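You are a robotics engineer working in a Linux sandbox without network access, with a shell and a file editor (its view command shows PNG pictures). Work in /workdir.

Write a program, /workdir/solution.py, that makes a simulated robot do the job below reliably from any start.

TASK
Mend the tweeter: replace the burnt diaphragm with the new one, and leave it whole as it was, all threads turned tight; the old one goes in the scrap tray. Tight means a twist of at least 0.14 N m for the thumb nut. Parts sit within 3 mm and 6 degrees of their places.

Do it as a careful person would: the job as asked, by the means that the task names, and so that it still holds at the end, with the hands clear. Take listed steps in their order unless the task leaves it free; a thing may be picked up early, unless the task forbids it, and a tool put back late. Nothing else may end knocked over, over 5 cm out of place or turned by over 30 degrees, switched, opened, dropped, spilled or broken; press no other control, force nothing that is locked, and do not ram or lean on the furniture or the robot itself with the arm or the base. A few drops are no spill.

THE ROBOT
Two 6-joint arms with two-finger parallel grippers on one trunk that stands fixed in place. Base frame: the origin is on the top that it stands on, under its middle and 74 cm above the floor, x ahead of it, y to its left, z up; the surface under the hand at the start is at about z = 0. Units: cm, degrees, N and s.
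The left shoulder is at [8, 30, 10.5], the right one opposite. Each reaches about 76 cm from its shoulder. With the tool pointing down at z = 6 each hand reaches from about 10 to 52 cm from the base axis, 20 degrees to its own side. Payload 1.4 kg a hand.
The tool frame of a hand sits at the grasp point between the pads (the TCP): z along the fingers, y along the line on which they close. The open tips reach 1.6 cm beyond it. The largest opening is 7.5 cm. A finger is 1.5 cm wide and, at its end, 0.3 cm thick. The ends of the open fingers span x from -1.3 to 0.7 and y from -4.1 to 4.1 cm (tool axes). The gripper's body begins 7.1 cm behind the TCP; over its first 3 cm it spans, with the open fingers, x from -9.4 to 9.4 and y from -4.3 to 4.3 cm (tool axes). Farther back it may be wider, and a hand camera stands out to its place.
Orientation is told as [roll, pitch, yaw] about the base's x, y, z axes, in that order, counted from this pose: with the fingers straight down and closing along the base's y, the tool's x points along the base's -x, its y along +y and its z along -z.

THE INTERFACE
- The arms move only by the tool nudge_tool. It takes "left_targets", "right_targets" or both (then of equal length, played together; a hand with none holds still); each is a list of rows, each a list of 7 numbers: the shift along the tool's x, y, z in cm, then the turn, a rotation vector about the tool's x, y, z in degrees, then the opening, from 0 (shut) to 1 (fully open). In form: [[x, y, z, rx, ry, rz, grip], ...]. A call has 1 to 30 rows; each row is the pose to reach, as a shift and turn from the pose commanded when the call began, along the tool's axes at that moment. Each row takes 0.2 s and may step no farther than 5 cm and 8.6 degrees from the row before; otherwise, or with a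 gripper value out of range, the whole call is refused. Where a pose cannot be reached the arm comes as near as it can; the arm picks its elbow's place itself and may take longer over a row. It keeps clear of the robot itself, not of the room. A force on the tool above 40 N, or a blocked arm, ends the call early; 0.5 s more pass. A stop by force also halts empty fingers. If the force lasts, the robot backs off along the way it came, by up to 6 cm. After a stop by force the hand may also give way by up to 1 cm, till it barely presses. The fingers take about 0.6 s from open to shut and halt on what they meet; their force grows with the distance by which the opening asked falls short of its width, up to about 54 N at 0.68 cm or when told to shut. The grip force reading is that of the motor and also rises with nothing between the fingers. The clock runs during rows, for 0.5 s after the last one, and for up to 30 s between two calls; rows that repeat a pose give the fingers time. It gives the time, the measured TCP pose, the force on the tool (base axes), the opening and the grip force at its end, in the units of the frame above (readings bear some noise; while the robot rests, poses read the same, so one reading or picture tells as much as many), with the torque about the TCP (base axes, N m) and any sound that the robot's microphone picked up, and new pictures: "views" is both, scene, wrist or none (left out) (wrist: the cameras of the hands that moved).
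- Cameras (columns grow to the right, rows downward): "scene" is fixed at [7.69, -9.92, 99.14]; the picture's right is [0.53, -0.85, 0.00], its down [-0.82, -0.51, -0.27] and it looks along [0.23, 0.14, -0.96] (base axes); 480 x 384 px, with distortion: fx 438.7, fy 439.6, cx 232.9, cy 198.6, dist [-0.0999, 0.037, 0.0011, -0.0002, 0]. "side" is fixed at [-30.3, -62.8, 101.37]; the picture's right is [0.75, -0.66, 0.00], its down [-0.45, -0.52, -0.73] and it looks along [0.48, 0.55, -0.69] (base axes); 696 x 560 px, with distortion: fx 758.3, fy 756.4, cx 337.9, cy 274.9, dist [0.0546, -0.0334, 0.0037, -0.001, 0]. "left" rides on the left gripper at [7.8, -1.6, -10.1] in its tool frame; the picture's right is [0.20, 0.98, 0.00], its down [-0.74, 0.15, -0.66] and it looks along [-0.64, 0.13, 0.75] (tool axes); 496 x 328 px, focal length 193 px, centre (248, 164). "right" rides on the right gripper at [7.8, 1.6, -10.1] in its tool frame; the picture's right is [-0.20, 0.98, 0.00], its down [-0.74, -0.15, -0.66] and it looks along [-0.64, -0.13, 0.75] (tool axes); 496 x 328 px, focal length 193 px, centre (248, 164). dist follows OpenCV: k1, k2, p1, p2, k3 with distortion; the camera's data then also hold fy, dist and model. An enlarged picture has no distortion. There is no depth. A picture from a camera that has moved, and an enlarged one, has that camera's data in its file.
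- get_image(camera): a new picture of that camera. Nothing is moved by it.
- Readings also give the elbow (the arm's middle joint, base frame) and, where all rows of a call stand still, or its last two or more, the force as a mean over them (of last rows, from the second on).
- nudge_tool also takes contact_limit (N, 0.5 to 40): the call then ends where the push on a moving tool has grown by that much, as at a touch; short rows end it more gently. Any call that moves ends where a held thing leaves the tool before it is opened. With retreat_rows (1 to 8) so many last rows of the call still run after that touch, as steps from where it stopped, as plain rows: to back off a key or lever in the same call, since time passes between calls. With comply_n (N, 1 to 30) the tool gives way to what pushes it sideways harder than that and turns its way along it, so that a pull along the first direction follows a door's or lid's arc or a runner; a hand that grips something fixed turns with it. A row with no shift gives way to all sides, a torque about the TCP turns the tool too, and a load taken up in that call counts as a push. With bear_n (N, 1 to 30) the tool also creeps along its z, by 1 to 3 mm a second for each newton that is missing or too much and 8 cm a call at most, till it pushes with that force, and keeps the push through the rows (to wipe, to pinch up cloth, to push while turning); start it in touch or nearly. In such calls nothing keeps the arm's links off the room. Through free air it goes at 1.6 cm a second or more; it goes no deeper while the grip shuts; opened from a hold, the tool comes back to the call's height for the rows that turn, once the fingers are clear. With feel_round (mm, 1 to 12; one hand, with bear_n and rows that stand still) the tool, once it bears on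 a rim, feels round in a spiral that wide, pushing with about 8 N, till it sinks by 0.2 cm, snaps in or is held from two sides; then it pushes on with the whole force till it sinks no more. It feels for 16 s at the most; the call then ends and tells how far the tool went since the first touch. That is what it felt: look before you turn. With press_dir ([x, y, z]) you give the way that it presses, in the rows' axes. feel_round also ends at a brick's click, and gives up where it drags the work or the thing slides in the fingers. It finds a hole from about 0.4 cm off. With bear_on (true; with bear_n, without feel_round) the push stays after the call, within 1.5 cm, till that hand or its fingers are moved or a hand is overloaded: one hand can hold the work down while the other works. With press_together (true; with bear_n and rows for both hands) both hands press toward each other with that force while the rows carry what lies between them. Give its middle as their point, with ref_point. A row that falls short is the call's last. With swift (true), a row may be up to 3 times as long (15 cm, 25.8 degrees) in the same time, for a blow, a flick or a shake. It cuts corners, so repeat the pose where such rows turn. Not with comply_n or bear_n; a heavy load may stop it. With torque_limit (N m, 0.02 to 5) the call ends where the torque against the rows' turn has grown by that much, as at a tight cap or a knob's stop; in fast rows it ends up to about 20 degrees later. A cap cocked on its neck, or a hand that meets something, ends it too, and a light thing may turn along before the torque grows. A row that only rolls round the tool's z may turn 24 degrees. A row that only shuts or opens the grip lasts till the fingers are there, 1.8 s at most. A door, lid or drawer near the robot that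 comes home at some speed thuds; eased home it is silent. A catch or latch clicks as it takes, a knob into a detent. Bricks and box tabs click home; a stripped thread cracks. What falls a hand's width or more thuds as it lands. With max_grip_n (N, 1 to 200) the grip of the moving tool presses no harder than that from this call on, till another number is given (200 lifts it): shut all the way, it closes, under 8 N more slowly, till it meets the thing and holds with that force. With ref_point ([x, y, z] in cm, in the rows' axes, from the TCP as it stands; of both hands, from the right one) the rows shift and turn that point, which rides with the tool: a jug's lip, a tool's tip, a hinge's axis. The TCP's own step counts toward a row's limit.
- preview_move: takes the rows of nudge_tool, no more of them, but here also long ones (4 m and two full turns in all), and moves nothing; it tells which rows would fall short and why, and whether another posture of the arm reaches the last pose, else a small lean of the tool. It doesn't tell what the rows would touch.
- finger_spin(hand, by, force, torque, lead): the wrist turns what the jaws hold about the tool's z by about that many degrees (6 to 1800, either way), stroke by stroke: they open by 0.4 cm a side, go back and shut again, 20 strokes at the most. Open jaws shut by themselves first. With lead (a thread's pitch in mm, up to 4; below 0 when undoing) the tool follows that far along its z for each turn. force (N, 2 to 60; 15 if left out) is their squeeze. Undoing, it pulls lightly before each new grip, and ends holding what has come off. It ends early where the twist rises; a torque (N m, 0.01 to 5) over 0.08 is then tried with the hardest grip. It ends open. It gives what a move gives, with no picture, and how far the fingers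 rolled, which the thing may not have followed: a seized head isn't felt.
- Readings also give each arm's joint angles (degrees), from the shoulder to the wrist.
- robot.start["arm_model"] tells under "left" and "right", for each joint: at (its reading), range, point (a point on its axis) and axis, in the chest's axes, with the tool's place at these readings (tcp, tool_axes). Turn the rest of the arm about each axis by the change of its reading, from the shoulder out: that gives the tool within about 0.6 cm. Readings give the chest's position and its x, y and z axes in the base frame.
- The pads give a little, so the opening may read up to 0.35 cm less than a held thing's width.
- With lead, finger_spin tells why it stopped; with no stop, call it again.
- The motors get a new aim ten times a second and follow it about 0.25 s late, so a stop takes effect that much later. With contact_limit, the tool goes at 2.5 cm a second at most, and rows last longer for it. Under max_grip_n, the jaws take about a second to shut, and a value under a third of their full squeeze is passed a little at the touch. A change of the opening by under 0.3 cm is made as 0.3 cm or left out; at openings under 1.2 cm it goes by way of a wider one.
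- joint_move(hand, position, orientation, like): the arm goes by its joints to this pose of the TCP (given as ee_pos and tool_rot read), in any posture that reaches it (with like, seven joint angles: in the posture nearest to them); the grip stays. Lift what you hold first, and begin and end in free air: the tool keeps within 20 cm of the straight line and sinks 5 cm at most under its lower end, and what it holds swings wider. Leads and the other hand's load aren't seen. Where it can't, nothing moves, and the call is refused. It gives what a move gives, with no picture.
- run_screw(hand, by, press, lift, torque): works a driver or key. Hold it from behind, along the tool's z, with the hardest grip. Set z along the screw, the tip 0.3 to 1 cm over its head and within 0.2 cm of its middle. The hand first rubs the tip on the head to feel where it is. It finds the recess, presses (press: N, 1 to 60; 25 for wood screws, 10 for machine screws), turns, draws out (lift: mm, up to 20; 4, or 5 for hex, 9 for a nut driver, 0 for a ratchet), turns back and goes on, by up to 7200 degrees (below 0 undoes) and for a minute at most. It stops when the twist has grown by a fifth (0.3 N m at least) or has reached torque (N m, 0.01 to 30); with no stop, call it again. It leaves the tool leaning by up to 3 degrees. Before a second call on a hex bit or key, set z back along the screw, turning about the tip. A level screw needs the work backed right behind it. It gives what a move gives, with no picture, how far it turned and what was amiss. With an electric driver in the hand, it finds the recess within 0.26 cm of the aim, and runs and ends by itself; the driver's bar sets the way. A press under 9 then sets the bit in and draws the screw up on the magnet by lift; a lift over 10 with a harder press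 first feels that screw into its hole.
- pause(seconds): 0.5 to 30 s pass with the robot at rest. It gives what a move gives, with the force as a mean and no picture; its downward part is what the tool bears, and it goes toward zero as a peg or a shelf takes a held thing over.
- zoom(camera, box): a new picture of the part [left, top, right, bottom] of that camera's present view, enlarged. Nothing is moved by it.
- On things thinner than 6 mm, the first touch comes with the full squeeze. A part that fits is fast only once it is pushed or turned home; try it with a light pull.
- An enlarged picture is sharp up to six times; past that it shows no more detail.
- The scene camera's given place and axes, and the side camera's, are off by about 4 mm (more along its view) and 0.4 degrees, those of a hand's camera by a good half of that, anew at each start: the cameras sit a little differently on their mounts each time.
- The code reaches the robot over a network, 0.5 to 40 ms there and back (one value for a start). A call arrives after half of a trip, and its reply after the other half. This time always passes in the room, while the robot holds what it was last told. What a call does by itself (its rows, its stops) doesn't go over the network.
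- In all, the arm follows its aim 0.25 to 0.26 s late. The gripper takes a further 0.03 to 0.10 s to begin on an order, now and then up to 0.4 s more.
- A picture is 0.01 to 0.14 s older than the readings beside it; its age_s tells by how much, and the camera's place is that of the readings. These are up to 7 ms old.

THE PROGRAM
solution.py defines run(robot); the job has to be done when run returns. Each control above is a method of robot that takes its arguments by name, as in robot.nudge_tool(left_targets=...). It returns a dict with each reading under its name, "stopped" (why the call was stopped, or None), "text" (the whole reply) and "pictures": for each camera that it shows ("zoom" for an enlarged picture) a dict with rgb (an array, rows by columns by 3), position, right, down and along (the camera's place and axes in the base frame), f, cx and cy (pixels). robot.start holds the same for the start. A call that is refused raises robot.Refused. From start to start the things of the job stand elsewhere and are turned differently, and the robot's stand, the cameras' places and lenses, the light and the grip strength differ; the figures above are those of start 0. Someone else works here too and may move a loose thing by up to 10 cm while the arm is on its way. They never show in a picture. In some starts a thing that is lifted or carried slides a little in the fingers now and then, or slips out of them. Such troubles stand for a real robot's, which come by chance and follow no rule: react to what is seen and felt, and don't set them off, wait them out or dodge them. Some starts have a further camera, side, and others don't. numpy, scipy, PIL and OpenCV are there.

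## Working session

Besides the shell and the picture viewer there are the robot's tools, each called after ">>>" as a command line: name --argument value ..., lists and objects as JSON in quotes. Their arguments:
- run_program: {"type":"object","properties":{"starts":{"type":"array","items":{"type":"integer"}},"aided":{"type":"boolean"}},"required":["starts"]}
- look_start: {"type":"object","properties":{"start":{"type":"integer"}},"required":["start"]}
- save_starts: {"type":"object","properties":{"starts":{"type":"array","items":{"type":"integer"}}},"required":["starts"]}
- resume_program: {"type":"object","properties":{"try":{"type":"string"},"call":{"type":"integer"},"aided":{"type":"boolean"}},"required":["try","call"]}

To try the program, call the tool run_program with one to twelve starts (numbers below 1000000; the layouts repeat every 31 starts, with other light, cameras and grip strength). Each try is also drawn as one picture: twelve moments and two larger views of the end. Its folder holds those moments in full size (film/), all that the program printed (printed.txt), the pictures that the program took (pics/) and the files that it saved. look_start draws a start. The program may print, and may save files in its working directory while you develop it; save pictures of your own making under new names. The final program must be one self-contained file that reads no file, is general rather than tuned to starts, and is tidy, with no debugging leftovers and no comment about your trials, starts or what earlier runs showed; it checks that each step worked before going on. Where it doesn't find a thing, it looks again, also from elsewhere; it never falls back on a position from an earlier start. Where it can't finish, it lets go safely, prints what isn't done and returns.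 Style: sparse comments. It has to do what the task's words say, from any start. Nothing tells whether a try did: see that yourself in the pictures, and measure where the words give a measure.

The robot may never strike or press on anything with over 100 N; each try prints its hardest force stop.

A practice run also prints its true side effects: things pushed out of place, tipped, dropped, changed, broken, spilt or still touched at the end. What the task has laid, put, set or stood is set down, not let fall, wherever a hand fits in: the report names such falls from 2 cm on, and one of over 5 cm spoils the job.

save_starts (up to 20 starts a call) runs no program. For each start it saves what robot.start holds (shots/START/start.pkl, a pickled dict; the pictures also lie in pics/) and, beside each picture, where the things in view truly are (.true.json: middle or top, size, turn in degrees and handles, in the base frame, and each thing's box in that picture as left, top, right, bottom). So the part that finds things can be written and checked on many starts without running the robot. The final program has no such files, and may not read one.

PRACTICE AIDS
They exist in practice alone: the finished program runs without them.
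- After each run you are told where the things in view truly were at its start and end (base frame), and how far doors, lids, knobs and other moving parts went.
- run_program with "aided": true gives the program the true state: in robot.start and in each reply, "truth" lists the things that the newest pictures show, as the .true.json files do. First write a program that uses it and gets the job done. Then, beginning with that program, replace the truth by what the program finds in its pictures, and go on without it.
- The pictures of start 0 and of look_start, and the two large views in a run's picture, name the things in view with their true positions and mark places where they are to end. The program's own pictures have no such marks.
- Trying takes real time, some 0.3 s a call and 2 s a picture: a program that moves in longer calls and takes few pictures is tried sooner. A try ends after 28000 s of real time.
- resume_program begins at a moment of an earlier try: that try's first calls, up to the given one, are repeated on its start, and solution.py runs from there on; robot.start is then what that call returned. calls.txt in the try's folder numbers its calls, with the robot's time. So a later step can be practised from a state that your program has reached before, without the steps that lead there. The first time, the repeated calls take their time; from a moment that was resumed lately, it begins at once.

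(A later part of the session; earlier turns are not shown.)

```bash
cd /workdir && rm -f s[0-9][0-9][0-9]_*.jpg s[0-9][0-9][0-9]_*.pkl && cat src/a_geo.py src/dev.py src/b_vis.py
```

```text
"""Replace the burnt diaphragm of a horn tweeter. Units: cm, degrees, N."""
import cv2
import numpy as np


class Trouble(Exception):
    """A step that cannot be completed."""


# ---------------------------------------------------------------- poses

def turn(vec):
    return cv2.Rodrigues(np.radians(np.asarray(vec, float)))[0]


def angles(R):
    axis = np.array([R[2, 1] - R[1, 2], R[0, 2] - R[2, 0], R[1, 0] - R[0, 1]]) / 2
    sin, cos = np.linalg.norm(axis), (np.trace(R) - 1) / 2
    if sin < 1e-6 and cos < 0:
        return np.degrees(cv2.Rodrigues(R)[0].ravel())
    return np.degrees(axis * np.arctan2(sin, cos) / max(sin, 1e-12))


def pose(p=(0, 0, 0), R=None):
    T = np.eye(4)
    T[:3, 3] = p
    if R is not None:
        T[:3, :3] = R
    return T


def inv(T):
    return pose(-T[:3, :3].T @ T[:3, 3], T[:3, :3].T)


def apply(T, points):
    return np.asarray(points, float) @ T[:3, :3].T + T[:3, 3]


def between(A, B):
    """Shift and turn from pose A to pose B, in the outer frame's axes."""
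    return np.r_[B[:3, 3] - A[:3, 3], angles(B[:3, :3] @ A[:3, :3].T)]


def moved(T, step):
    step = np.asarray(step, float)
    return pose(T[:3, 3] + step[:3], turn(step[3:]) @ T[:3, :3] if len(step) > 3 else T[:3, :3])


def raised(T, rise):
    return moved(T, [0, 0, rise])


def upright(p, yaw=0.0):
    return pose(p, turn([0, 0, yaw]))


def downward(yaw, lean=0.0):
    """Tool axes with the fingers down, leant forward about the closing line."""
    return turn([0, 0, yaw]) @ turn([0, -lean, 0]) @ np.diag([-1.0, 1, -1])


def yaw_of(T):
    return np.degrees(np.arctan2(-T[0, 1], T[1, 1]))


def heading_of(T):
    return np.degrees(np.arctan2(T[1, 0] - T[0, 1], T[0, 0] + T[1, 1]))


def tilt_of(T):
    return np.degrees(np.arccos(np.clip(T[2, 2], -1, 1)))


def wrap(angle, period=360.0):
    return (angle + period / 2) % period - period / 2


def length(v):
    return float(np.linalg.norm(v))


class Chain:
    """The joints of one arm."""

    USED = [0, 1, 3, 4, 5, 6]

    def __init__(self, start, side):
        model = start['arm_model'][side]
        chest = pose(start['chest position'], np.array(start['chest axes']).T)
        self.home = np.array(model['at'])[self.USED]
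        self.limits = np.array(model['range'])[self.USED]
        self.points = apply(chest, model['point'])[self.USED]
        axes = np.array(model['axis'])[self.USED] @ chest[:3, :3].T
        self.axes = axes / np.linalg.norm(axes, axis=1, keepdims=True)
        self.tool = chest @ pose(model['tcp'], turn(angles(np.array(model['tool_axes']).T)))
        self.foot = self.points[0, :2]

    def links(self, q):
        """Tool pose, and the axis and a point of each joint."""
        T, axes, points = np.eye(4), [], []
        for axis, point, angle in zip(self.axes, self.points, q - self.home):
            axes.append(T[:3, :3] @ axis)
            points.append(apply(T, point))
            R = turn(axis * angle)
            T = T @ pose(point - R @ point, R)
        return T @ self.tool, np.array(axes), np.array(points)

    def forward(self, q):
        """Tool pose, and its change for each degree of each joint."""
        T, axes, points = self.links(q)
        return T, np.c_[np.radians(np.cross(axes, T[:3, 3] - points)), axes].T

    def solve(self, T):
        q = self.home.copy()
        dx, dy = T[:2, 3] - self.foot
        bearing = np.degrees(np.arctan2(dy, dx))
        q[0] = bearing * np.sign(self.axes[0, 2])
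        q[5] = wrap(yaw_of(T) - bearing) * np.sign(self.axes[5, 2])
        for _ in range(25):
            now, J = self.forward(q)
            miss = between(now, T)
            if length(miss) < 0.01:
                return q
            step = np.linalg.solve(J.T @ J + 1e-4 * np.eye(6), J.T @ miss)
            q = q + step * min(1, 20 / np.abs(step).max())
        return None

    def slack(self, q):
        """Degrees left to the nearest joint stop or to a stretched elbow."""
        if q is None:
            return -99.0
        return min((q - self.limits[:, 0]).min(), (self.limits[:, 1] - q).min(), (q[2] - 33) / 2)
import pickle, time, os
np.set_printoptions(precision=2, suppress=True, linewidth=220)
_LOG=[None]; _N=[0]; _T=[0.0]; _C=[0]
def log(*a):
    if _LOG[0] is None: _LOG[0]=open('log.txt','a')
    print('[%d %.0fs]'%(_C[0],_T[0]),*[('%.2f'%x if isinstance(x,(float,np.floating)) else x) for x in a],file=_LOG[0],flush=True)
def dev_call(rig,name,args):
    o=rig.state; _T[0]=o['time']
    sd=args.get('hand') or ('left' if 'left_targets' in args else 'right')
    known=('time','left_ee','left_tool','left_force','left_ft','left_finger','left_grip','left_joint a','left_elbow','right_ee','right_tool','right_force','right_ft','right_finger','right_grip','right_joint a','right_elbow','chest','left joints allow','right joints allow')
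    extra=[l for l in o['text'].split('\n') if not l.startswith(known)]
    a={k:v for k,v in args.items() if k not in ('views','hand') and 'targets' not in k}
    r=args.get(sd+'_targets')
    log('    .',name[:6],sd[0],'' if r is None else '%d>%s'%(len(r),np.array(r[-1])),a or '','p',np.array(o[sd+'_ee_pos']),np.array(o[sd+'_tool_rot']),'F',o[sd+'_force'],'Tz',o[sd+'_ft_torque'][2],'gap',o[sd+'_finger_gap'],o[sd+'_gripper_force'],'q',o[sd+'_joint angles'][4],o[sd+'_joint angles'][6],o['stopped'] or '',' | '.join(extra))
def snap(view,name,*data):
    im=view.rgb[:,:,::-1].copy(); im[(cv2.morphologyEx(view.hidden,cv2.MORPH_GRADIENT,np.ones((2,2)))>0)]=(255,0,255)
    L=getattr(view,'last',None)
    if L:
        for p,g in zip(L['uv'],L['good']): cv2.circle(im,tuple(int(x) for x in np.clip(p,-1e4,1e4)*16),14,(0,255,0) if g else (0,0,255),-1,cv2.LINE_AA,4)
    _N[0]+=1; fn='s%03d_%s'%(_N[0],name); cv2.imwrite(fn+'.jpg',im)
    if data:
        d=dict(view.__dict__); d.pop('image'); pickle.dump((d,data),open(fn+'.pkl','wb'))
    return fn
class Counted:
    def __init__(s,r): s._r=r; s.start=r.start; s.Refused=r.Refused
    def __getattr__(s,n):
        f=getattr(s._r,n)
        def g(**k):
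            _C[0]+=1; return f(**k)
        return g
def truth(rig,*names,cams=('scene','side')):
    out=[]
    for c in cams:
        if c not in rig.lenses: continue
        for t in rig.robot.get_image(camera=c).get('truth',[]):
            if 'centre' in t and any(n in t['name'] for n in names):
                x=(t['name'],t['centre'],t['yaw'],t['tilt'])
                if x not in out: out.append(x)
    log('TRUTH',out); return out
def side_shot(rig,p,r,name):
    for c in ('scene','side'):
        if c in rig.lenses:
            X=apply(inv(rig.lenses[c].pose),p); snap(rig.enlarge(c,[X-[r,r,0],X+[r,r,0]]),name+c)
def checkpoint(job,tag):
    job.rig.call('pause',seconds=.5)
    f=open('cp_%s_%d.pkl'%(tag,_C[0]),'wb'); Pick(f).dump((job,_C[0],_N[0])); f.close(); log('R checkpoint',tag,_C[0])
def restore(robot,blob):
    import base64, io
    job,_C[0],_N[0]=Unpick(io.BytesIO(base64.b64decode(blob))).load()
    job.rig.robot=Counted(robot); job.rig.state=robot.start; job.rig.call('pause',seconds=.5)
    return job
class Pick(pickle.Pickler):
    def persistent_id(s,o):
        if isinstance(o,type) and o.__name__ in globals() and o.__module__==Pick.__module__: return o.__name__
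        if isinstance(o,Counted) or (isinstance(o,dict) and 'left_ee_pos' in o) or (isinstance(o,np.ndarray) and o.size>150000): return 'None'
        for n in ('DIAPHRAGM','NUT','COVER'):
            if o is globals().get(n): return n
class Unpick(pickle.Unpickler):
    def persistent_load(s,n): return globals().get(n)
def dev_step(job):
    if job.tray is not None: checkpoint(job,'s')
def dev_start(job): pass


# ---------------------------------------------------------------- shapes
# A shape is a list of upright cylinders: x, y, radius, bottom, top, material.

BLUE, BRASS, RED, PLATE, IRON, STEEL, COPPER, SOOT = range(8)
BOARD_Z, PLATE_Z, BOSS_Z, STUD_Z = 1.1, 6.7, 8.9, 10.0
STUDS = np.array([[4.6 * np.cos(a), 4.6 * np.sin(a), 0] for a in np.radians([0, 120, 240])])


def drum(radius, bottom, top, material, bevel=0.0, at=(0, 0, 0)):
    x, y, z = at
    rows = [[x, y, radius, z + bottom + bevel, z + top - bevel, material]]
    if bevel:
        rows.append([x, y, radius - bevel, z + bottom, z + top, material])
    return rows


def lifted(shape, at):
    x, y, z = at
    return (np.array(shape) + [x, y, 0, z, z, 0]).tolist()


NUT = drum(0.98, 0.45, 1.4, BRASS, 0.05) + drum(0.65, 0, 0.5, BRASS) + drum(0.3, -0.0005, 1.4005, SOOT)
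COVER = (drum(3.825, -0.1, 2.25, BLUE, 0.1) + drum(1.5, 2.2, 3.6, BLUE, 0.1)
         + [row for stud in STUDS for row in drum(0.925, -0.05, 2.2, BLUE, 0.05, stud)])
MAGNET = drum(5.565, PLATE_Z - 0.02, PLATE_Z, PLATE) + drum(5.62, 5.9, 6.6, IRON) + drum(5.88, 3.95, 6.0, IRON, 0.1)
POSTS = [row for stud in STUDS for row in drum(0.22, PLATE_Z, STUD_Z, STEEL, 0, stud)]
SEAT = drum(2.35, PLATE_Z, PLATE_Z + 0.003, SOOT)
DIAPHRAGM = drum(2.87, 0, 0.89, RED) + drum(2.27, -0.6, 0.1, COPPER) + drum(1.0, 0.5, 1.3, RED)
TRAY = np.array([12.5, 10.5])
TRAY_FLOOR, TRAY_RIM = 0.4, 2.6
TRAY_BOX = np.array([(x * TRAY[0], y * TRAY[1], z) for x in (-0.5, 0.5) for y in (-0.5, 0.5) for z in (0, TRAY_RIM)])
TRAY_WALLS = [[x, y, 0.45, 0, TRAY_RIM, BRASS] for x in np.linspace(-5.9, 5.9, 13) for y in np.linspace(-4.9, 4.9, 11)
              if abs(x) > 5.8 or abs(y) > 4.8]
FINGER_EDGES = [((0.57, 0.67, -0.6), (0.57, 0.33, 1.3), 14), ((0.55, 0.25, 1.6), (0.46, 0.02, 1.6), 4),
                ((0.46, 0, 1.5), (-0.51, 0, 1.5), 8), ((-0.51, 0, 1.5), (-2.74, 0, -1), 10)]
FINGER_SLICES = [(1.6, -0.5, 0.57, 0.3), (-0.7, -2.5, 0.6, 0.7), (-5.6, -7.0, 1.3, 2.8)]
PALM = [(x, y, z) for x in (-9.6, -2) for y in (-5.2, 5.2) for z in (-5.6, -9)]
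TIP = 1.6


# ---------------------------------------------------------------- vision

CELL = 0.25
GRID = np.dstack(np.mgrid[6:62:CELL, -54:54:CELL])


def tint(image, material):
    """How much each colour looks like that material's."""
    def excess(a, b):
        return (image[..., a] - image[..., b]) / (image[..., a] + image[..., b] + 20)

    if material == RED:
        return excess(0, 1) - excess(1, 2)
    return excess(2, 0) if material == BLUE else excess(1, 2)


def around(point, radius, height=1.0):
    a = np.linspace(0, 2 * np.pi, 8, endpoint=False)
    return np.asarray(point) + [(radius * np.cos(k), radius * np.sin(k), z) for k in a for z in (-height, height)]


def sample(image, uv, mode=cv2.INTER_LINEAR):
    uv = uv.astype(np.float32)
    return cv2.remap(image, uv[..., 0], uv[..., 1], mode, borderMode=cv2.BORDER_REPLICATE)


def cast(shape, origin, rays):
    """Depth and material (-1 for none) of what each ray meets first."""
    ox, oy = origin[0] - shape[:, 0], origin[1] - shape[:, 1]
    a = (rays[:, :2] ** 2).sum(1, keepdims=True) + 1e-12
    b = rays[:, :1] * ox + rays[:, 1:2] * oy
    disc = b * b - a * (ox * ox + oy * oy - shape[:, 2] ** 2)
    root = np.sqrt(np.maximum(disc, 0))
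    dz = np.where(np.abs(rays[:, 2:]) < 1e-9, 1e-9, rays[:, 2:])
    low, high = (shape[:, 3] - origin[2]) / dz, (shape[:, 4] - origin[2]) / dz
    enter = np.maximum((-b - root) / a, np.minimum(low, high))
    leave = np.minimum((-b + root) / a, np.maximum(low, high))
    depth = np.where((disc > 0) & (enter < leave) & (enter > 0), enter, np.inf)
    first, depth = depth.argmin(1), depth.min(1)
    return depth, np.where(np.isfinite(depth), shape[first, 5], -1).astype(int)


class View:
    """One picture. Poses of shapes are given in the camera's frame."""

    def __init__(self, picture):
        self.rgb = picture['rgb']
        self.size = np.array(self.rgb.shape[1::-1])
        self.f = np.array([picture['f'], picture.get('fy', picture['f'])])
        self.centre = np.array([picture['cx'], picture['cy']]) - 0.5
        self.dist = picture.get('dist')
        axes = np.array([picture['right'], picture['down'], picture['along']], float).T
        u, _, vt = np.linalg.svd(axes)
        self.pose = pose(picture['position'], u @ vt)
        self.image = cv2.GaussianBlur(self.rgb.astype(np.float32), (0, 0), 0.9)
        self.hidden = np.zeros(self.rgb.shape[:2], np.uint8)

    def pixels(self, points):
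        xy = points[..., :2] / np.maximum(points[..., 2:], 0.5)
        if self.dist is not None:
            k1, k2, p1, p2, k3 = self.dist
            x, y = xy[..., 0], xy[..., 1]
            r2 = np.minimum(x * x + y * y, 2.0)
            gain = 1 + r2 * (k1 + r2 * (k2 + r2 * k3))
            xy = np.stack([x * gain + 2 * p1 * x * y + p2 * (r2 + 2 * x * x),
                           y * gain + 2 * p2 * x * y + p1 * (r2 + 2 * y * y)], -1)
        return xy * self.f + self.centre

    def rays(self, uv):
        return np.c_[(uv - self.centre) / self.f, np.ones(len(uv))]

    def shows(self, uv, border=3):
        inside = ((uv >= border) & (uv < self.size - 1 - border)).all(-1)
        col, row = np.moveaxis(np.clip(uv, 0, self.size - 1).astype(int), -1, 0)
        return inside & (self.hidden[row, col] == 0)

    def silhouette(self, points, grow=0.0):
        patch = np.zeros_like(self.hidden)
        hull = cv2.convexHull(np.int32(np.clip(self.pixels(points), -20000, 20000)))
        cv2.fillConvexPoly(patch, hull, 1)
        return cv2.polylines(patch, [hull], True, 1, max(1, int(2 * grow * self.f[0] / 13)))

    def hide(self, points, grow):
        self.hidden |= self.silhouette(points, grow)

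    def hide_shape(self, shape, T, grow=0.15):
        a = np.linspace(0, 2 * np.pi, 25)
        for x, y, r, bottom, top, _ in shape:
            ring = np.c_[x + r * np.cos(a), y + r * np.sin(a)]
            self.hide(apply(T, np.r_[np.c_[ring, 0 * a + bottom], np.c_[ring, 0 * a + top]]), grow)

    def outline(self, shape, T, spacing=5):
        """Points of the shape where the material changes as seen from here."""
        eye = inv(T)[:3, 3]
        points, tangents, materials = [], [], []
        for x, y, r, bottom, top, material in shape:
            far = length(eye - [x, y, top])
            density = self.f[0] / far / spacing
            a = np.linspace(0, 2 * np.pi, int(np.clip(2 * np.pi * r * density, 8, 200)), endpoint=False)
            for z in (bottom, top):
                points.append(np.c_[x + r * np.cos(a), y + r * np.sin(a), 0 * a + z])
                tangents.append(np.c_[-np.sin(a), np.cos(a), 0 * a])
            aside = np.hypot(eye[0] - x, eye[1] - y)
            n = int((top - bottom) * density * aside / far) if aside > 1.05 * r else 0
            for sign in (-1, 1) if n else ():
                a = np.arctan2(eye[1] - y, eye[0] - x) + sign * np.arccos(r / aside)
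                z = bottom + (np.arange(n) + 0.5) / n * (top - bottom)
                points.append(np.c_[0 * z + x + r * np.cos(a), 0 * z + y + r * np.sin(a), z])
                tangents.append(np.tile([0, 0, 1.0], (n, 1)))
            materials += [int(material)] * (sum(map(len, points)) - len(materials))
        P, along, own = np.vstack(points), np.vstack(tangents), np.array(materials)
        X = apply(T, P)
        keep = self.shows(self.pixels(X)) & (X[:, 2] > 1)
        P, along, own, X = P[keep], along[keep], own[keep], X[keep]
        uv = self.pixels(X)
        along = self.pixels(apply(T, P + 0.001 * along)) - uv
        N = along[:, ::-1] * [1, -1] / (np.linalg.norm(along, axis=1, keepdims=True) + 1e-12)
        (da, ma), (db, mb), (_, ma2), (_, mb2) = [
            cast(shape, eye, self.rays(uv + d * N) @ T[:3, :3]) for d in (0.1, -0.1, 2.5, -2.5)]
        flip = (ma == own) & (mb != own)
        N[flip] *= -1
        inner, outer = np.where(flip, ma, mb), np.where(flip, mb, ma)
        near, behind = np.where(flip, da, db), np.where(flip, db, da)
        keep = ((inner == own) & (outer != own) & (ma == ma2) & (mb == mb2)
                & (np.abs(near - X[:, 2]) < 0.8) & (behind > X[:, 2] - 0.05))
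        return P[keep], uv[keep], N[keep], own[keep], outer[keep]

    def edges(self, uv, N, own, outer, reach):
        """Offset along each normal to the likeliest edge, and whether there is one."""
        steps = np.arange(-reach - 3, reach + 4.0)
        line = uv[:, None] + steps[:, None] * N[:, None]
        across = (N[:, ::-1] * [1, -1])[:, None]
        profile = sum(sample(self.image, line + k * across) for k in (-1.5, 0, 1.5)) / 3
        a, b = (profile[:, :-6] + profile[:, 1:-5]) / 2, (profile[:, 5:-1] + profile[:, 6:]) / 2
        ratio = np.log((a + 20) / (b + 20))
        score = 0.15 * np.linalg.norm(ratio, axis=2) + 0.6 * ratio.std(2)
        for material in (RED, BRASS, BLUE):
            drop = tint(a, material) - tint(b, material)
            if material == RED:
                drop = np.where((own == RED)[:, None], np.maximum(drop, -0.12 * ratio.mean(2)), drop)
            score = np.where(((outer == material) & (own != SOOT))[:, None], -drop, score)
            score = np.where((own == material)[:, None], drop, score)
        score = (np.minimum(score, 0.25) + 0.05 * score) * self.shows(line[:, 3:-3], 2)
        rows = np.arange(len(uv))
        best = (score * (1 - 0.3 * (steps[3:-3] / reach) ** 2)).argmax(1)
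        change = a[rows, best] - b[rows, best]
        slope = np.maximum(((profile[:, :-1] - profile[:, 1:]) * change[:, None]).sum(2), 0)
        window = best[:, None] + np.arange(6)
        weight = slope[rows[:, None], window] ** 2 + 1e-9
        return (weight * (steps[window] + 0.5)).sum(1) / weight.sum(1), score[rows, best] > 0.05

    def fit(self, shape, T, spread, reaches, pivot=(0, 0, 0), prior=None):
        """Pose at which the shape's outline lies on the picture's edges, and the share that does.

        spread: how far it may be from the prior, along and about the shape's axes.
        """
        shape = np.array(shape) - [pivot[0], pivot[1], 0, pivot[2], pivot[2], 0]
        prior = (T if prior is None else prior) @ pose(pivot)
        T = T @ pose(pivot)
        stiffness = 3 / np.asarray(spread, float) ** 2
        share = 0.0
        for reach in reaches:
            P, uv, N, own, outer = self.outline(shape, T)
            if len(P) < 12:
                return T @ inv(pose(pivot)), 0.0
            offset, found = self.edges(uv, N, own, outer, reach)
            coloured = (own <= RED) | ((outer >= 0) & (outer <= RED))
            trust = found * np.where(coloured, 1, 0.2 if reach > 5 else 0.6)
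            goal = uv + offset[:, None] * N
            for k in range(4):
                X = apply(T, P)
                miss = ((goal - self.pixels(X)) * N).sum(1)
                g = (np.c_[N, -(N * X[:, :2]).sum(1) / X[:, 2]] * self.f[0] / X[:, 2:]) @ T[:3, :3]
                J = np.c_[g, np.radians(np.cross(P, g))]
                weight = trust / (max(0.7, reach / 3 * 0.8 ** k) ** 2 + miss ** 2)
                back = between(np.eye(4), inv(T) @ prior)
                step = np.linalg.solve(J.T @ (weight[:, None] * J) + np.diag(stiffness),
                                       J.T @ (weight * miss) + stiffness * back)
                T = T @ pose(step[:3], turn(step[3:]))
            share = (found & (np.abs(miss) < 1.8)).mean()
            self.last=dict(uv=self.pixels(apply(T,P)),good=found & (np.abs(miss) < 1.8),miss=miss,found=found,own=own,P=P)  #DEV
        return T @ inv(pose(pivot)), share

    def colour_map(self, material):
        level, gain = {BLUE: (-0.025, 12), BRASS: (0.3, 10), RED: (0.06, 15)}[material]
        return np.clip((tint(self.image, material) - level) * gain, -1, 1) * (self.hidden == 0)

    def slide(self, shape, T, material, reach, pivot=(0, 0, 0), cell=4):
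        """The pose shifted across the view to where the shape covers most of its colour."""
        depth = apply(T, pivot)[2]
        n = int(min(reach * self.f[0] / depth, 300) / cell)
        cols, rows = self.size // cell
        y, x = np.mgrid[-n:rows + n, -n:cols + n]
        rays = self.rays(np.c_[x.ravel(), y.ravel()] * cell + (cell - 1) / 2) @ T[:3, :3]
        stencil = cast(np.array(shape), inv(T)[:3, 3], rays)[1].reshape(x.shape) == material
        colour = cv2.resize(np.float32(self.colour_map(material)), (cols, rows), interpolation=cv2.INTER_AREA)
        score = cv2.matchTemplate(np.float32(stencil), colour, cv2.TM_CCORR)
        row, col = np.unravel_index(score.argmax(), score.shape)
        return moved(T, np.array([n - col, n - row, 0]) * cell * depth / self.f[0])

    def match(self, shape, guesses, material, reach, spread, pivot, slack=0.5):
        """The best fit, in the base's frame, from poses that are known to within reach at their height."""
        results, eye, camera = [], self.pose[:3, 3], inv(self.pose)
        for guess in guesses:
            middle = apply(guess, pivot)
            T = self.slide(shape, camera @ guess, material, reach, pivot) if reach else camera @ guess
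            ray = apply(self.pose @ T, pivot) - eye
            T = camera @ moved(guess, eye + ray * (middle[2] - eye[2]) / min(ray[2], -1) - middle)
            reaches = np.geomspace(np.clip(slack * self.f[0] / length(ray), 6, 30), 3, 7).round().astype(int)
            results.append(self.fit(shape, T, spread, reaches, pivot))
        T, share = max(results, key=lambda result: result[1])
        self.fit(shape, T, [.001] * 6, (3,), pivot)  #DEV
        return self.pose @ T, share

    def from_above(self, z):
        """The picture laid on the bench's grid at this height, and the cells that it shows."""
        X = apply(inv(self.pose), np.dstack([GRID, np.full(GRID.shape[:2], z)]))
        uv = self.pixels(X)
        return sample(self.image, uv), self.shows(uv) & (X[..., 2] > 2)

    def patches(self, material, z, radii, least):
        """Contrast and place of each ring-shaped patch that stands out in this colour from what is around it."""
        inner, outer, around_it = radii
        image, shown = self.from_above(z)
        shown = np.float32(shown)
        values = np.clip(tint(image, material), {BLUE: -0.3, BRASS: 0.1, RED: -0.03}[material], 0.45) * shown
        steps = np.arange(-int(around_it / CELL) - 5, int(around_it / CELL) + 6) * CELL
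        r = np.hypot(*np.meshgrid(steps, steps))
        means, enough = [], True
        for area in np.float32([(r >= inner) & (r <= outer), (r > around_it) & (r < around_it + 1.2)]):
            count = cv2.filter2D(shown, -1, area, borderType=cv2.BORDER_CONSTANT)
            means.append(cv2.filter2D(values, -1, area, borderType=cv2.BORDER_CONSTANT) / np.maximum(count, 1))
            enough = enough & (count > 0.4 * area.sum())
        score, found = (means[0] - means[1]) * enough, []
        while score.max() > least and len(found) < 10:
            cell = np.unravel_index(score.argmax(), score.shape)
            found.append((score[cell], np.r_[GRID[cell], z]))
            score[np.linalg.norm(GRID - GRID[cell], axis=2) < around_it + 1.2] = 0
        return found

    def fill(self, corners, T, material):
        """The pose, moved on the bench till the box covers most of this colour; how much, and the share that has it."""
        colour, camera = self.colour_map(material), inv(self.pose)

        def inside(T):
            return colour[self.silhouette(apply(camera @ T, corners)) > self.hidden]

        for size in (2, 1, 0.5, 0.2):
            steps = size * np.array([(x, y, 0, 0, 0, yaw) for x in (0, -1, 1) for y in (0, -1, 1) for yaw in (0, -8, 8)])
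            for _ in range(8):
                gains = [inside(moved(T, step)).sum() - 8 * np.count_nonzero(step) for step in steps]
                if not np.argmax(gains):
                    break
                T = moved(T, steps[np.argmax(gains)])
        whole = cv2.contourArea(cv2.convexHull(np.float32(self.pixels(apply(camera @ T, corners)))))
        return T, inside(T).sum() / whole, (inside(T) > 0).sum() / max(len(inside(T)), 0.3 * whole)

    def like(self, sample_cells):
        """The cells of the board's level that have the colour of these, and those that are shown."""
        image, shown = self.from_above(BOARD_Z)
        if (shown & sample_cells).sum() < 100:
            return shown & False, shown & False
        colour = np.dstack([tint(image, BLUE), tint(image, RED)])
        alike = np.abs(colour - np.median(colour[shown & sample_cells], 0)) < [0.09, 0.06]
        return shown & alike.all(2), shown
```

```bash
cd /workdir && cat src/c_arm.py src/d_move.py src/e_parts.py
```

```text
# ---------------------------------------------------------------- arms

MOUNTS = {'left': pose([7.83, -1.62, -10.07], turn([-34.345, -27.975, 74.704])),
          'right': pose([7.82, 1.62, -10.07], turn([-29.494, -36.257, 96.824]))}
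OPEN = 7.5


class Rig:
    """The robot with its latest readings."""

    def __init__(self, robot):
        self.robot = robot
        self.state = robot.start
        self.lenses = {name: View(picture) for name, picture in robot.start['pictures'].items()}

    def call(self, name, **args):
        try:
            self.state = getattr(self.robot, name)(**args)
        except self.robot.Refused as refusal:
            raise Trouble(f'a move was refused: {refusal}') from refusal
        dev_call(self, name, args)  #DEV
        return self.state

    def picture(self, camera):
        return View(self.robot.get_image(camera=camera)['pictures'][camera])

    def enlarge(self, camera, points):
        """An enlarged picture that holds these points of the camera's frame."""
        lens = self.lenses[camera]
        uv = np.clip(lens.pixels(np.asarray(points, float)), 0, lens.size)
        size = lens.size * np.clip(((uv.max(0) - uv.min(0)) / lens.size).max(), 1 / 6, 0.98)
        corner = np.clip((uv.max(0) + uv.min(0) - size) / 2, 0, lens.size - size)
        box = [int(k) for k in (*corner, *(corner + size))]
        return View(self.robot.zoom(camera=camera, box=box)['pictures']['zoom'])


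class FixedCamera:
    def __init__(self, rig, name, arms):
        self.rig, self.name, self.arms = rig, name, arms

    def look(self, points=None):
        """A picture of these points, the arms marked as hiding what lies behind them."""
        view = (self.rig.picture(self.name) if points is None
                else self.rig.enlarge(self.name, apply(inv(self.rig.lenses[self.name].pose), points)))
        for arm in self.arms:
            T, _, joints = arm.chain.links(arm.joints)
            balls = [np.r_[around(joint, 6.5, 3.5), around(joint, 3.5, 6.5)] for joint in joints]
            for a, b in zip(balls, [*balls[1:], apply(T, hand_points(OPEN))]):
                view.hide(apply(inv(view.pose), np.r_[a, b]), 0)
        return view


class Arm:
    """One arm. Its poses are true ones: the readings, corrected by what its camera has seen."""

    def __init__(self, rig, side):
        self.rig, self.side = rig, side
        self.chain = Chain(rig.robot.start, side)
        self.mount = MOUNTS[side]
        self.state, self.reading = None, None
        self.bias = (rig.lenses[side].pose @ inv(self.mount))[:3, 3] - self.value('ee_pos')
        self.opening = OPEN
        self.sightings = []
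        self.error = np.zeros(9)
        self.rest = np.zeros(6)
        self.calibrated = False
        self.load, self.grip = None, 0.0

    def value(self, name):
        return np.array(self.rig.state[f'{self.side}_{name}'], float)

    @property
    def gap(self):
        return float(self.value('finger_gap'))

    @property
    def joints(self):
        return self.value('joint angles')[Chain.USED]

    @property
    def read(self):
        if self.state is not self.rig.state:
            roll, pitch, yaw = self.value('tool_rot')
            R = turn([0, 0, yaw]) @ turn([0, pitch, 0]) @ turn([roll, 0, 0]) @ downward(0)
            self.state, self.reading = self.rig.state, pose(self.value('ee_pos') + self.bias, R)
        return self.reading

    def modelled(self, q, error):
        """True minus read pose, from the joints' zero errors and a shift of the arm's foot."""
        miss = between(self.chain.forward(q)[0], self.chain.forward(q + error[:6])[0])
        return miss + np.r_[error[6:], 0, 0, 0]

    def offset(self, q):
        miss = self.modelled(q, self.error)
        if self.sightings:
            apart = (q - self.sightings[-1][0]) / [15, 15, 15, 20, 20, 70]
            miss = miss + self.rest * np.exp(-apart @ apart)
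        return miss

    @property
    def pose(self):
        return moved(self.read, self.offset(self.joints))

    @property
    def eye(self):
        return self.pose @ self.mount

    def learn(self, true):
        """Take in a true pose that was seen at the present readings."""
        q, miss = self.joints, between(self.read, true)
        self.sightings = [s for s in self.sightings if np.abs(s[0] - q).max() > 4] + [(q, miss)]
        weight = 1 / np.array([0.1, 0.1, 0.1, 0.35, 0.35, 0.3])
        for _ in range(2):
            rows = [np.diag(1 / np.array([1.5, 1.2, 1.2, 2.5, 2.5, 3, 0.6, 0.6, 0.4]))]
            sides = [-rows[0] @ self.error]
            for at, seen in self.sightings:
                J = self.chain.forward(at + self.error[:6])[1]
                rows.append(weight[:, None] * np.c_[J, np.eye(6)[:, :3]])
                sides.append(weight * (seen - self.modelled(at, self.error)))
            self.error = self.error + np.linalg.lstsq(np.vstack(rows), np.concatenate(sides), rcond=None)[0]
        self.rest = miss - self.modelled(q, self.error)

    def joints_for(self, T):
        q = self.chain.solve(moved(T, -self.error[6:]))
        return None if q is None else q - self.error[:6]

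    def slack(self, T):
        return self.chain.slack(self.joints_for(T))

    def pose_for(self, q):
        return moved(self.chain.forward(q + self.error[:6])[0], self.error[6:])

    def reading_for(self, T):
        q = self.joints_for(T)
        return moved(T, -self.offset(self.joints if q is None else q))

    def bearing(self, point):
        dx, dy = point[:2] - self.chain.foot
        return np.degrees(np.arctan2(dy, dx))

    def play(self, steps, openings=(), **options):
        """Rows of shift and turn in the base's axes, from where the hand is. Tells what stopped them."""
        R, rows = self.read[:3, :3], []
        for k, step in enumerate(steps):
            self.opening = openings[k] if k < len(openings) else self.opening
            rows.append([*map(float, np.r_[step[:3] @ R, step[3:] @ R]), float(self.opening / OPEN)])
        stopped = self.rig.call('nudge_tool', views='none', **{f'{self.side}_targets': rows}, **options)['stopped']
        if self.load and (stopped or self.gap < self.grip - 0.4):
            self.rig.call('pause', seconds=1.0)
            if self.gap < 0.6:
                part, self.load = self.load, None
                part.lose(self.pose @ part.held)
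                raise Trouble(f'the {part.name} slipped out of the fingers')
        return stopped

    def follow(self, path, openings=(), **options):
        """Along these poses, the first of which is taken to be the present one."""
        readings = [self.reading_for(T) for T in path]
        return self.play([between(readings[0], T) for T in readings[1:]], openings, **options)

    def shift(self, step, pace=2.0, **options):
        step = np.r_[step, np.zeros(6 - len(step))]
        rows = int(max(length(step[:3]) / pace, length(step[3:]) / 8)) + 1
        calls = (rows - 1) // 20 + 1
        n = -(-rows // calls)
        return any(self.play([step / calls * k / n for k in range(1, n + 1)], **options) for _ in range(calls))

    def settle(self, goal, within=0.08, turned=0.6, tries=5, pace=2.0):
        """Straight to a pose, corrected until the hand rests there."""
        force = self.value('force')
        for _ in range(tries):
            miss = between(self.pose, goal)
            if length(miss[:3]) < within and length(miss[3:]) < turned:
                return
            stopped = self.shift(miss, pace, contact_limit=18)
            left = length(between(self.pose, goal)[:3])
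            pressed = length(self.value('force') - force) > 16
            if left > max(0.6 * length(miss[:3]), within if pressed else 0.45):
                if not stopped:
                    self.shift(-miss, pace)
                raise Trouble('the hand is blocked')

    def rise(self, height, pace):
        """Straight up, as far as the arm reaches."""
        while height > 0.3 and self.slack(raised(self.pose, height)) < 0:
            height -= 0.3
        self.shift([0, 0, height], pace)

    def press(self, force, rows=3, **options):
        """Straight down until the hand bears with this force."""
        down = [float(k) for k in -self.pose[2, :3]]
        return self.play([np.zeros(6)] * rows, bear_n=force, press_dir=down, **options)

    def fingers(self, opening, **options):
        self.play([np.zeros(6)] * 2, [opening], **options)
        return self.gap

    def look(self, points=None, at_load=False):
        """A picture of these points, the hand and its load marked as hiding what lies behind them."""
        view = (self.rig.picture(self.side) if points is None
                else self.rig.enlarge(self.side, apply(inv(self.eye), points)))
        self.state, self.reading = self.rig.state, view.pose @ inv(MOUNTS[self.side])
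        for sign in (-1, 1):
            slices = [[(x, sign * (self.gap / 2 + y), z) for x in (far, near) for y in (0, thick)]
                      for z, far, near, thick in FINGER_SLICES]
            for a, b in zip(slices, slices[1:]):
                view.hide(apply(inv(self.mount), a + b), 0.12)
        view.hide(apply(inv(self.mount), PALM), 0.12)
        if self.load and not at_load:
            view.hide_shape(self.load.shape, inv(self.mount) @ self.load.held, 0.2)
        view.pose = self.eye
        return view

    def find_fingertips(self):
        """Correct the camera's place on the hand by the outlines of the open fingers."""
        if self.calibrated:
            return True
        to_camera = inv(MOUNTS[self.side])
        points = np.vstack([np.linspace(a, b, n + 2)[1:-1] for a, b, n in FINGER_EDGES]) + [0, self.gap / 2, 0]
        along = np.vstack([np.tile(np.subtract(b, a), (n, 1)) for a, b, n in FINGER_EDGES])
        fingers, shifts = [], []
        for sign in (-1, 1):
            X = apply(to_camera, points * [1, sign, 1])
            view = self.rig.enlarge(self.side, np.r_[X + 0.6, X - 0.6])
            uv = view.pixels(X)
            N = view.pixels(X + 0.001 * (along * [1, sign, 1]) @ to_camera[:3, :3].T) - uv
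            N = sign * N[:, ::-1] * [-1, 1] / np.linalg.norm(N, axis=1, keepdims=True)
            bright = np.log(view.image.max(2) + 10)
            slope = np.dstack([cv2.Sobel(bright, cv2.CV_32F, 1, 0), cv2.Sobel(bright, cv2.CV_32F, 0, 1)]) / 8
            grid = np.mgrid[-70:71:2, -70:71:2].reshape(2, -1).T
            rise = (sample(cv2.GaussianBlur(slope, (0, 0), 2), uv[:, None] + grid) * N[:, None]).sum(2)
            score = np.clip(rise, -0.03, 0.03).sum(0)
            shifts.append((score.max(), grid[score.argmax()] * X[:, 2].mean() / view.f[0]))
            fingers.append((view, X, N, slope))
        shift = np.r_[max(shifts, key=lambda s: s[0])[1], 0]
        for reach in (20, 14, 9, 5, 3, 3):
            steps = np.arange(-reach, reach + 0.1, 0.25)
            rows, misses, found = [], [], []
            for view, X, N, slope in fingers:
                X = X + shift
                rise = (sample(slope, view.pixels(X)[:, None] + steps[:, None] * N[:, None]) * N[:, None]).sum(2)
                rows.append(np.c_[N, -(N * X[:, :2]).sum(1) / X[:, 2]] * view.f[0] / X[:, 2:])
                misses.append(steps[rise.argmax(1)])
                found.append(rise.max(1) > 0.015)
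            J, miss, found = np.vstack(rows), np.concatenate(misses), np.concatenate(found)
            step = np.zeros(3)
            for _ in range(5):
                weight = found / (max(0.7, reach / 4) ** 2 + (miss - J @ step) ** 2)
                step = np.linalg.solve(J.T @ (weight[:, None] * J) + np.eye(3), J.T @ (weight * miss))
            shift += step
        share = (found & (np.abs(miss) < 1.5)).reshape(2, -1).mean(1).min()
        log('tips', self.side, shift, share)  #DEV
        if share > 0.6 and length(shift) < 1.3:
            self.mount = inv(moved(to_camera, shift))
            self.calibrated = True
        return self.calibrated


# ---------------------------------------------------------------- room to move

def block(x, y, z, spacing):
    axes = [np.linspace(a, b, int((b - a) / spacing) + 2) for a, b in (x, y, z)]
    grid = np.stack(np.meshgrid(*axes), -1).reshape(-1, 3)
    return grid[((grid == grid.min(0)) | (grid == grid.max(0))).any(1)]


def finger_points():
    points = []
    for a, b, n in zip(FINGER_SLICES, FINGER_SLICES[1:], (7, 9)):
        for z, far, near, thick in np.linspace(a, b, n):
            points += [(x, y, z) for x in np.linspace(far, near, 7) for y in (0, thick)]
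    return np.array(points)


LOOSE_Z = 4.2
FINGER = finger_points()
BODY = np.r_[block((-9.4, 1.5), (-4.5, 4.5), (-13, -5.6), 2), block((6, 9.5), (-3.3, 3.3), (-12, -8.3), 1.7)]


def hand_points(gap):
    finger = FINGER + [0, gap / 2, 0]
    return np.r_[finger, finger * [1, -1, 1], BODY]


def shape_points(shape):
    a = np.linspace(0, 2 * np.pi, 16, endpoint=False)
    return np.array([(x + r * np.cos(k), y + r * np.sin(k), z)
                     for x, y, r, bottom, top, _ in shape for z in (bottom, top) for k in a])


def distance(points, drums):
    """Least distance from the points to these upright cylinders."""
    aside = np.hypot(points[:, :1] - drums[:, 0], points[:, 1:2] - drums[:, 1]) - drums[:, 2]
    above = points[:, 2:] - drums[:, 4]
    return float(np.where((aside > 0) & (above > 0), np.hypot(aside, above), np.maximum(aside, above)).min())


def placed(shape, T):
    """Upright cylinders that hold the shape where it stands."""
    shape = np.array(shape, float)
    ends = np.stack([apply(T, shape[:, [0, 1, k]]) for k in (3, 4)])
    radius = np.hypot(shape[:, 2], np.linalg.norm(ends[1, :, :2] - ends[0, :, :2], axis=1) / 2)
    rise = shape[:, 2] * np.hypot(T[2, 0], T[2, 1])
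    return np.c_[ends.mean(0)[:, :2], radius, ends[..., 2].min(0) - rise, ends[..., 2].max(0) + rise]


def within_reach(arm, T):
    """The pose, leant outward as far as the arm needs."""
    out = np.radians(arm.bearing(T[:3, 3]))
    for lean in range(0, 45, 3):
        leant = moved(T, [0, 0, 0, lean * np.sin(out), -lean * np.cos(out), 0])
        if arm.slack(leant) > 2:
            return leant
    return None


def line(A, B, pace):
    step = between(A, B)
    n = int(max(length(step[:3]) / pace, length(step[3:]) / 7.5)) + 1
    return [moved(A, step * k / n) for k in range(1, n + 1)]


def route(arm, goal, room, pace):
    """Poses to the goal by the lowest way that is free and passes over all loose things."""
    start = arm.pose
    margin = min(1.0, room(start), room(goal)) - 0.2
    for height in np.arange(min(start[2, 3], goal[2, 3]), 32, 0.75):
        a, b = [T if T[2, 3] >= height else within_reach(arm, raised(T, height - T[2, 3])) for T in (start, goal)]
        if a is None or b is None or min(room(a, LOOSE_Z), room(b, LOOSE_Z)) < 1.2:
            continue
        qa, qb = arm.joints_for(a), arm.joints_for(b)
        if qa is None or qb is None:
            continue
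        middle = [arm.pose_for(q) for q in np.linspace(qa, qb, len(line(a, b, 0.8 * pace)) + 1)]
        if any(room(T, LOOSE_Z) < 1.1 for T in middle):
            continue
        knots = [start, *middle, goal]
        path = [T for A, B in zip(knots, knots[1:]) if length(between(A, B)) > 0.05 for T in line(A, B, pace)]
        if all(room(T) >= margin for T in path):
            path = [start, *path[:-1]]
            return [*path, *line(path[-1], goal, 1.2), goal, goal]
    return None


# ---------------------------------------------------------------- parts

PITCH, THREAD = 0.08, 0.5
LOW_LEANS = range(-30, 41, 10)


def toppled(T):
    return tilt_of(T) > 45


def righted(held):
    """The most upright attitude that a hand near the board can give to what it holds."""
    best = min((pose(R=downward(0, lean)) @ held for lean in LOW_LEANS), key=tilt_of)
    return pose(R=best[:3, :3]) if tilt_of(best) > 10 else pose()


class Part:
    """A loose part. Its frame lies in the face on which it sits on the tweeter.

    width, spread, force: of the fingers on it, around it, and their squeeze.
    tips, grip: heights of the fingertips and of the grasp; depth: how far it slides into its seat.
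    patch: radii of its colour and of what is around it; tilts, spins: how it may lie after a fall.
    """

    def __init__(self, name, shape, material, seat, width, spread, force, tips, grip, depth, patch, tilts, spins=(0,)):
        self.name, self.shape, self.material, self.seat = name, shape, material, pose(seat)
        self.width, self.spread, self.force = width, spread, force
        self.tips, self.grip, self.depth = tips, grip, depth
        self.patch, self.tilts, self.spins = patch, tilts, spins
        self.points = shape_points(shape)
        self.radius = np.hypot(*self.points[:, :2].T).max()
        self.pivot = (0, 0, self.points[:, 2].max() * 0.6)
        self.pose, self.held, self.last = self.seat, None, None
        self.mounted, self.tightened, self.misses = True, 0, 0

    def lose(self, last):
        self.pose, self.held, self.last = None, None, last
        self.mounted, self.tightened = False, 0

    def standing(self, T, z):
        """T, raised or lowered till the part's lowest point is at this height."""
        return raised(T, z - apply(T, self.points)[:, 2].min())

    def attitudes(self, point):
        """The poses that the part may have with its middle at this point."""
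        heading = 0 if self.last is None else heading_of(self.last)
        tilts = [(0, 0)] + [(tilt, way) for tilt in self.tilts for way in range(0, 360 if tilt < 180 else 1, 45)]
        turns = [turn(turn([0, 0, way]) @ [tilt, 0, 0]) for tilt, way in tilts]
        return [pose(point, R @ turn([0, 0, heading + spin])) @ inv(pose(self.pivot)) for R in turns for spin in self.spins]

    def poised(self, T, yaw):
        """T, turned so that the hand that holds the part there has this yaw."""
        return moved(T, [0, 0, 0, 0, 0, yaw - yaw_of(T @ inv(self.held))])

    def grasp(self, T, yaw, lean):
        """Tool pose that holds the part standing at T."""
        if self.held is not None:
            return self.poised(T, yaw) @ inv(self.held)
        if toppled(T):
            R, middle = downward(yaw, lean), apply(T, [0, 0, self.grip])
            middle[2] = max(middle[2], apply(T, self.points)[:, 2].min() + 0.95)
            return pose(middle - R @ [0, 0, TIP - 0.45], R)
        cos, sin = np.cos(np.radians(lean)), np.sin(np.radians(lean))
        R = T[:3, :3] @ downward(yaw - heading_of(T), lean)
        inside = [-0.05, 0, TIP - (self.grip - self.tips - 0.6 * sin) / cos]
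        return pose(apply(T, [0, 0, self.grip]) - R @ inside, R)


def thumb_nut(k):
    return Part(f'thumb nut {k + 1}', NUT, BRASS, STUDS[k] + [0, 0, BOSS_Z], width=1.8, spread=3.2, force=30,
                tips=0.36, grip=0.95, depth=0.6, patch=(0, 0.8, 1.3), tilts=(58, 90, 180))


def diaphragm(name):
    return Part(name, DIAPHRAGM, RED, (0, 0, PLATE_Z), width=5.6, spread=6.9, force=20,
                tips=0.15, grip=0.6, depth=0.6, patch=(2, 3, 3.3), tilts=(22,))


def back_cover():
    return Part('back cover', COVER, BLUE, (0, 0, PLATE_Z), width=3.0, spread=4.8, force=45,
                tips=2.5, grip=3.15, depth=3.3, patch=(0, 3.6, 4.8), tilts=(22,), spins=(0, 40, -40))
```

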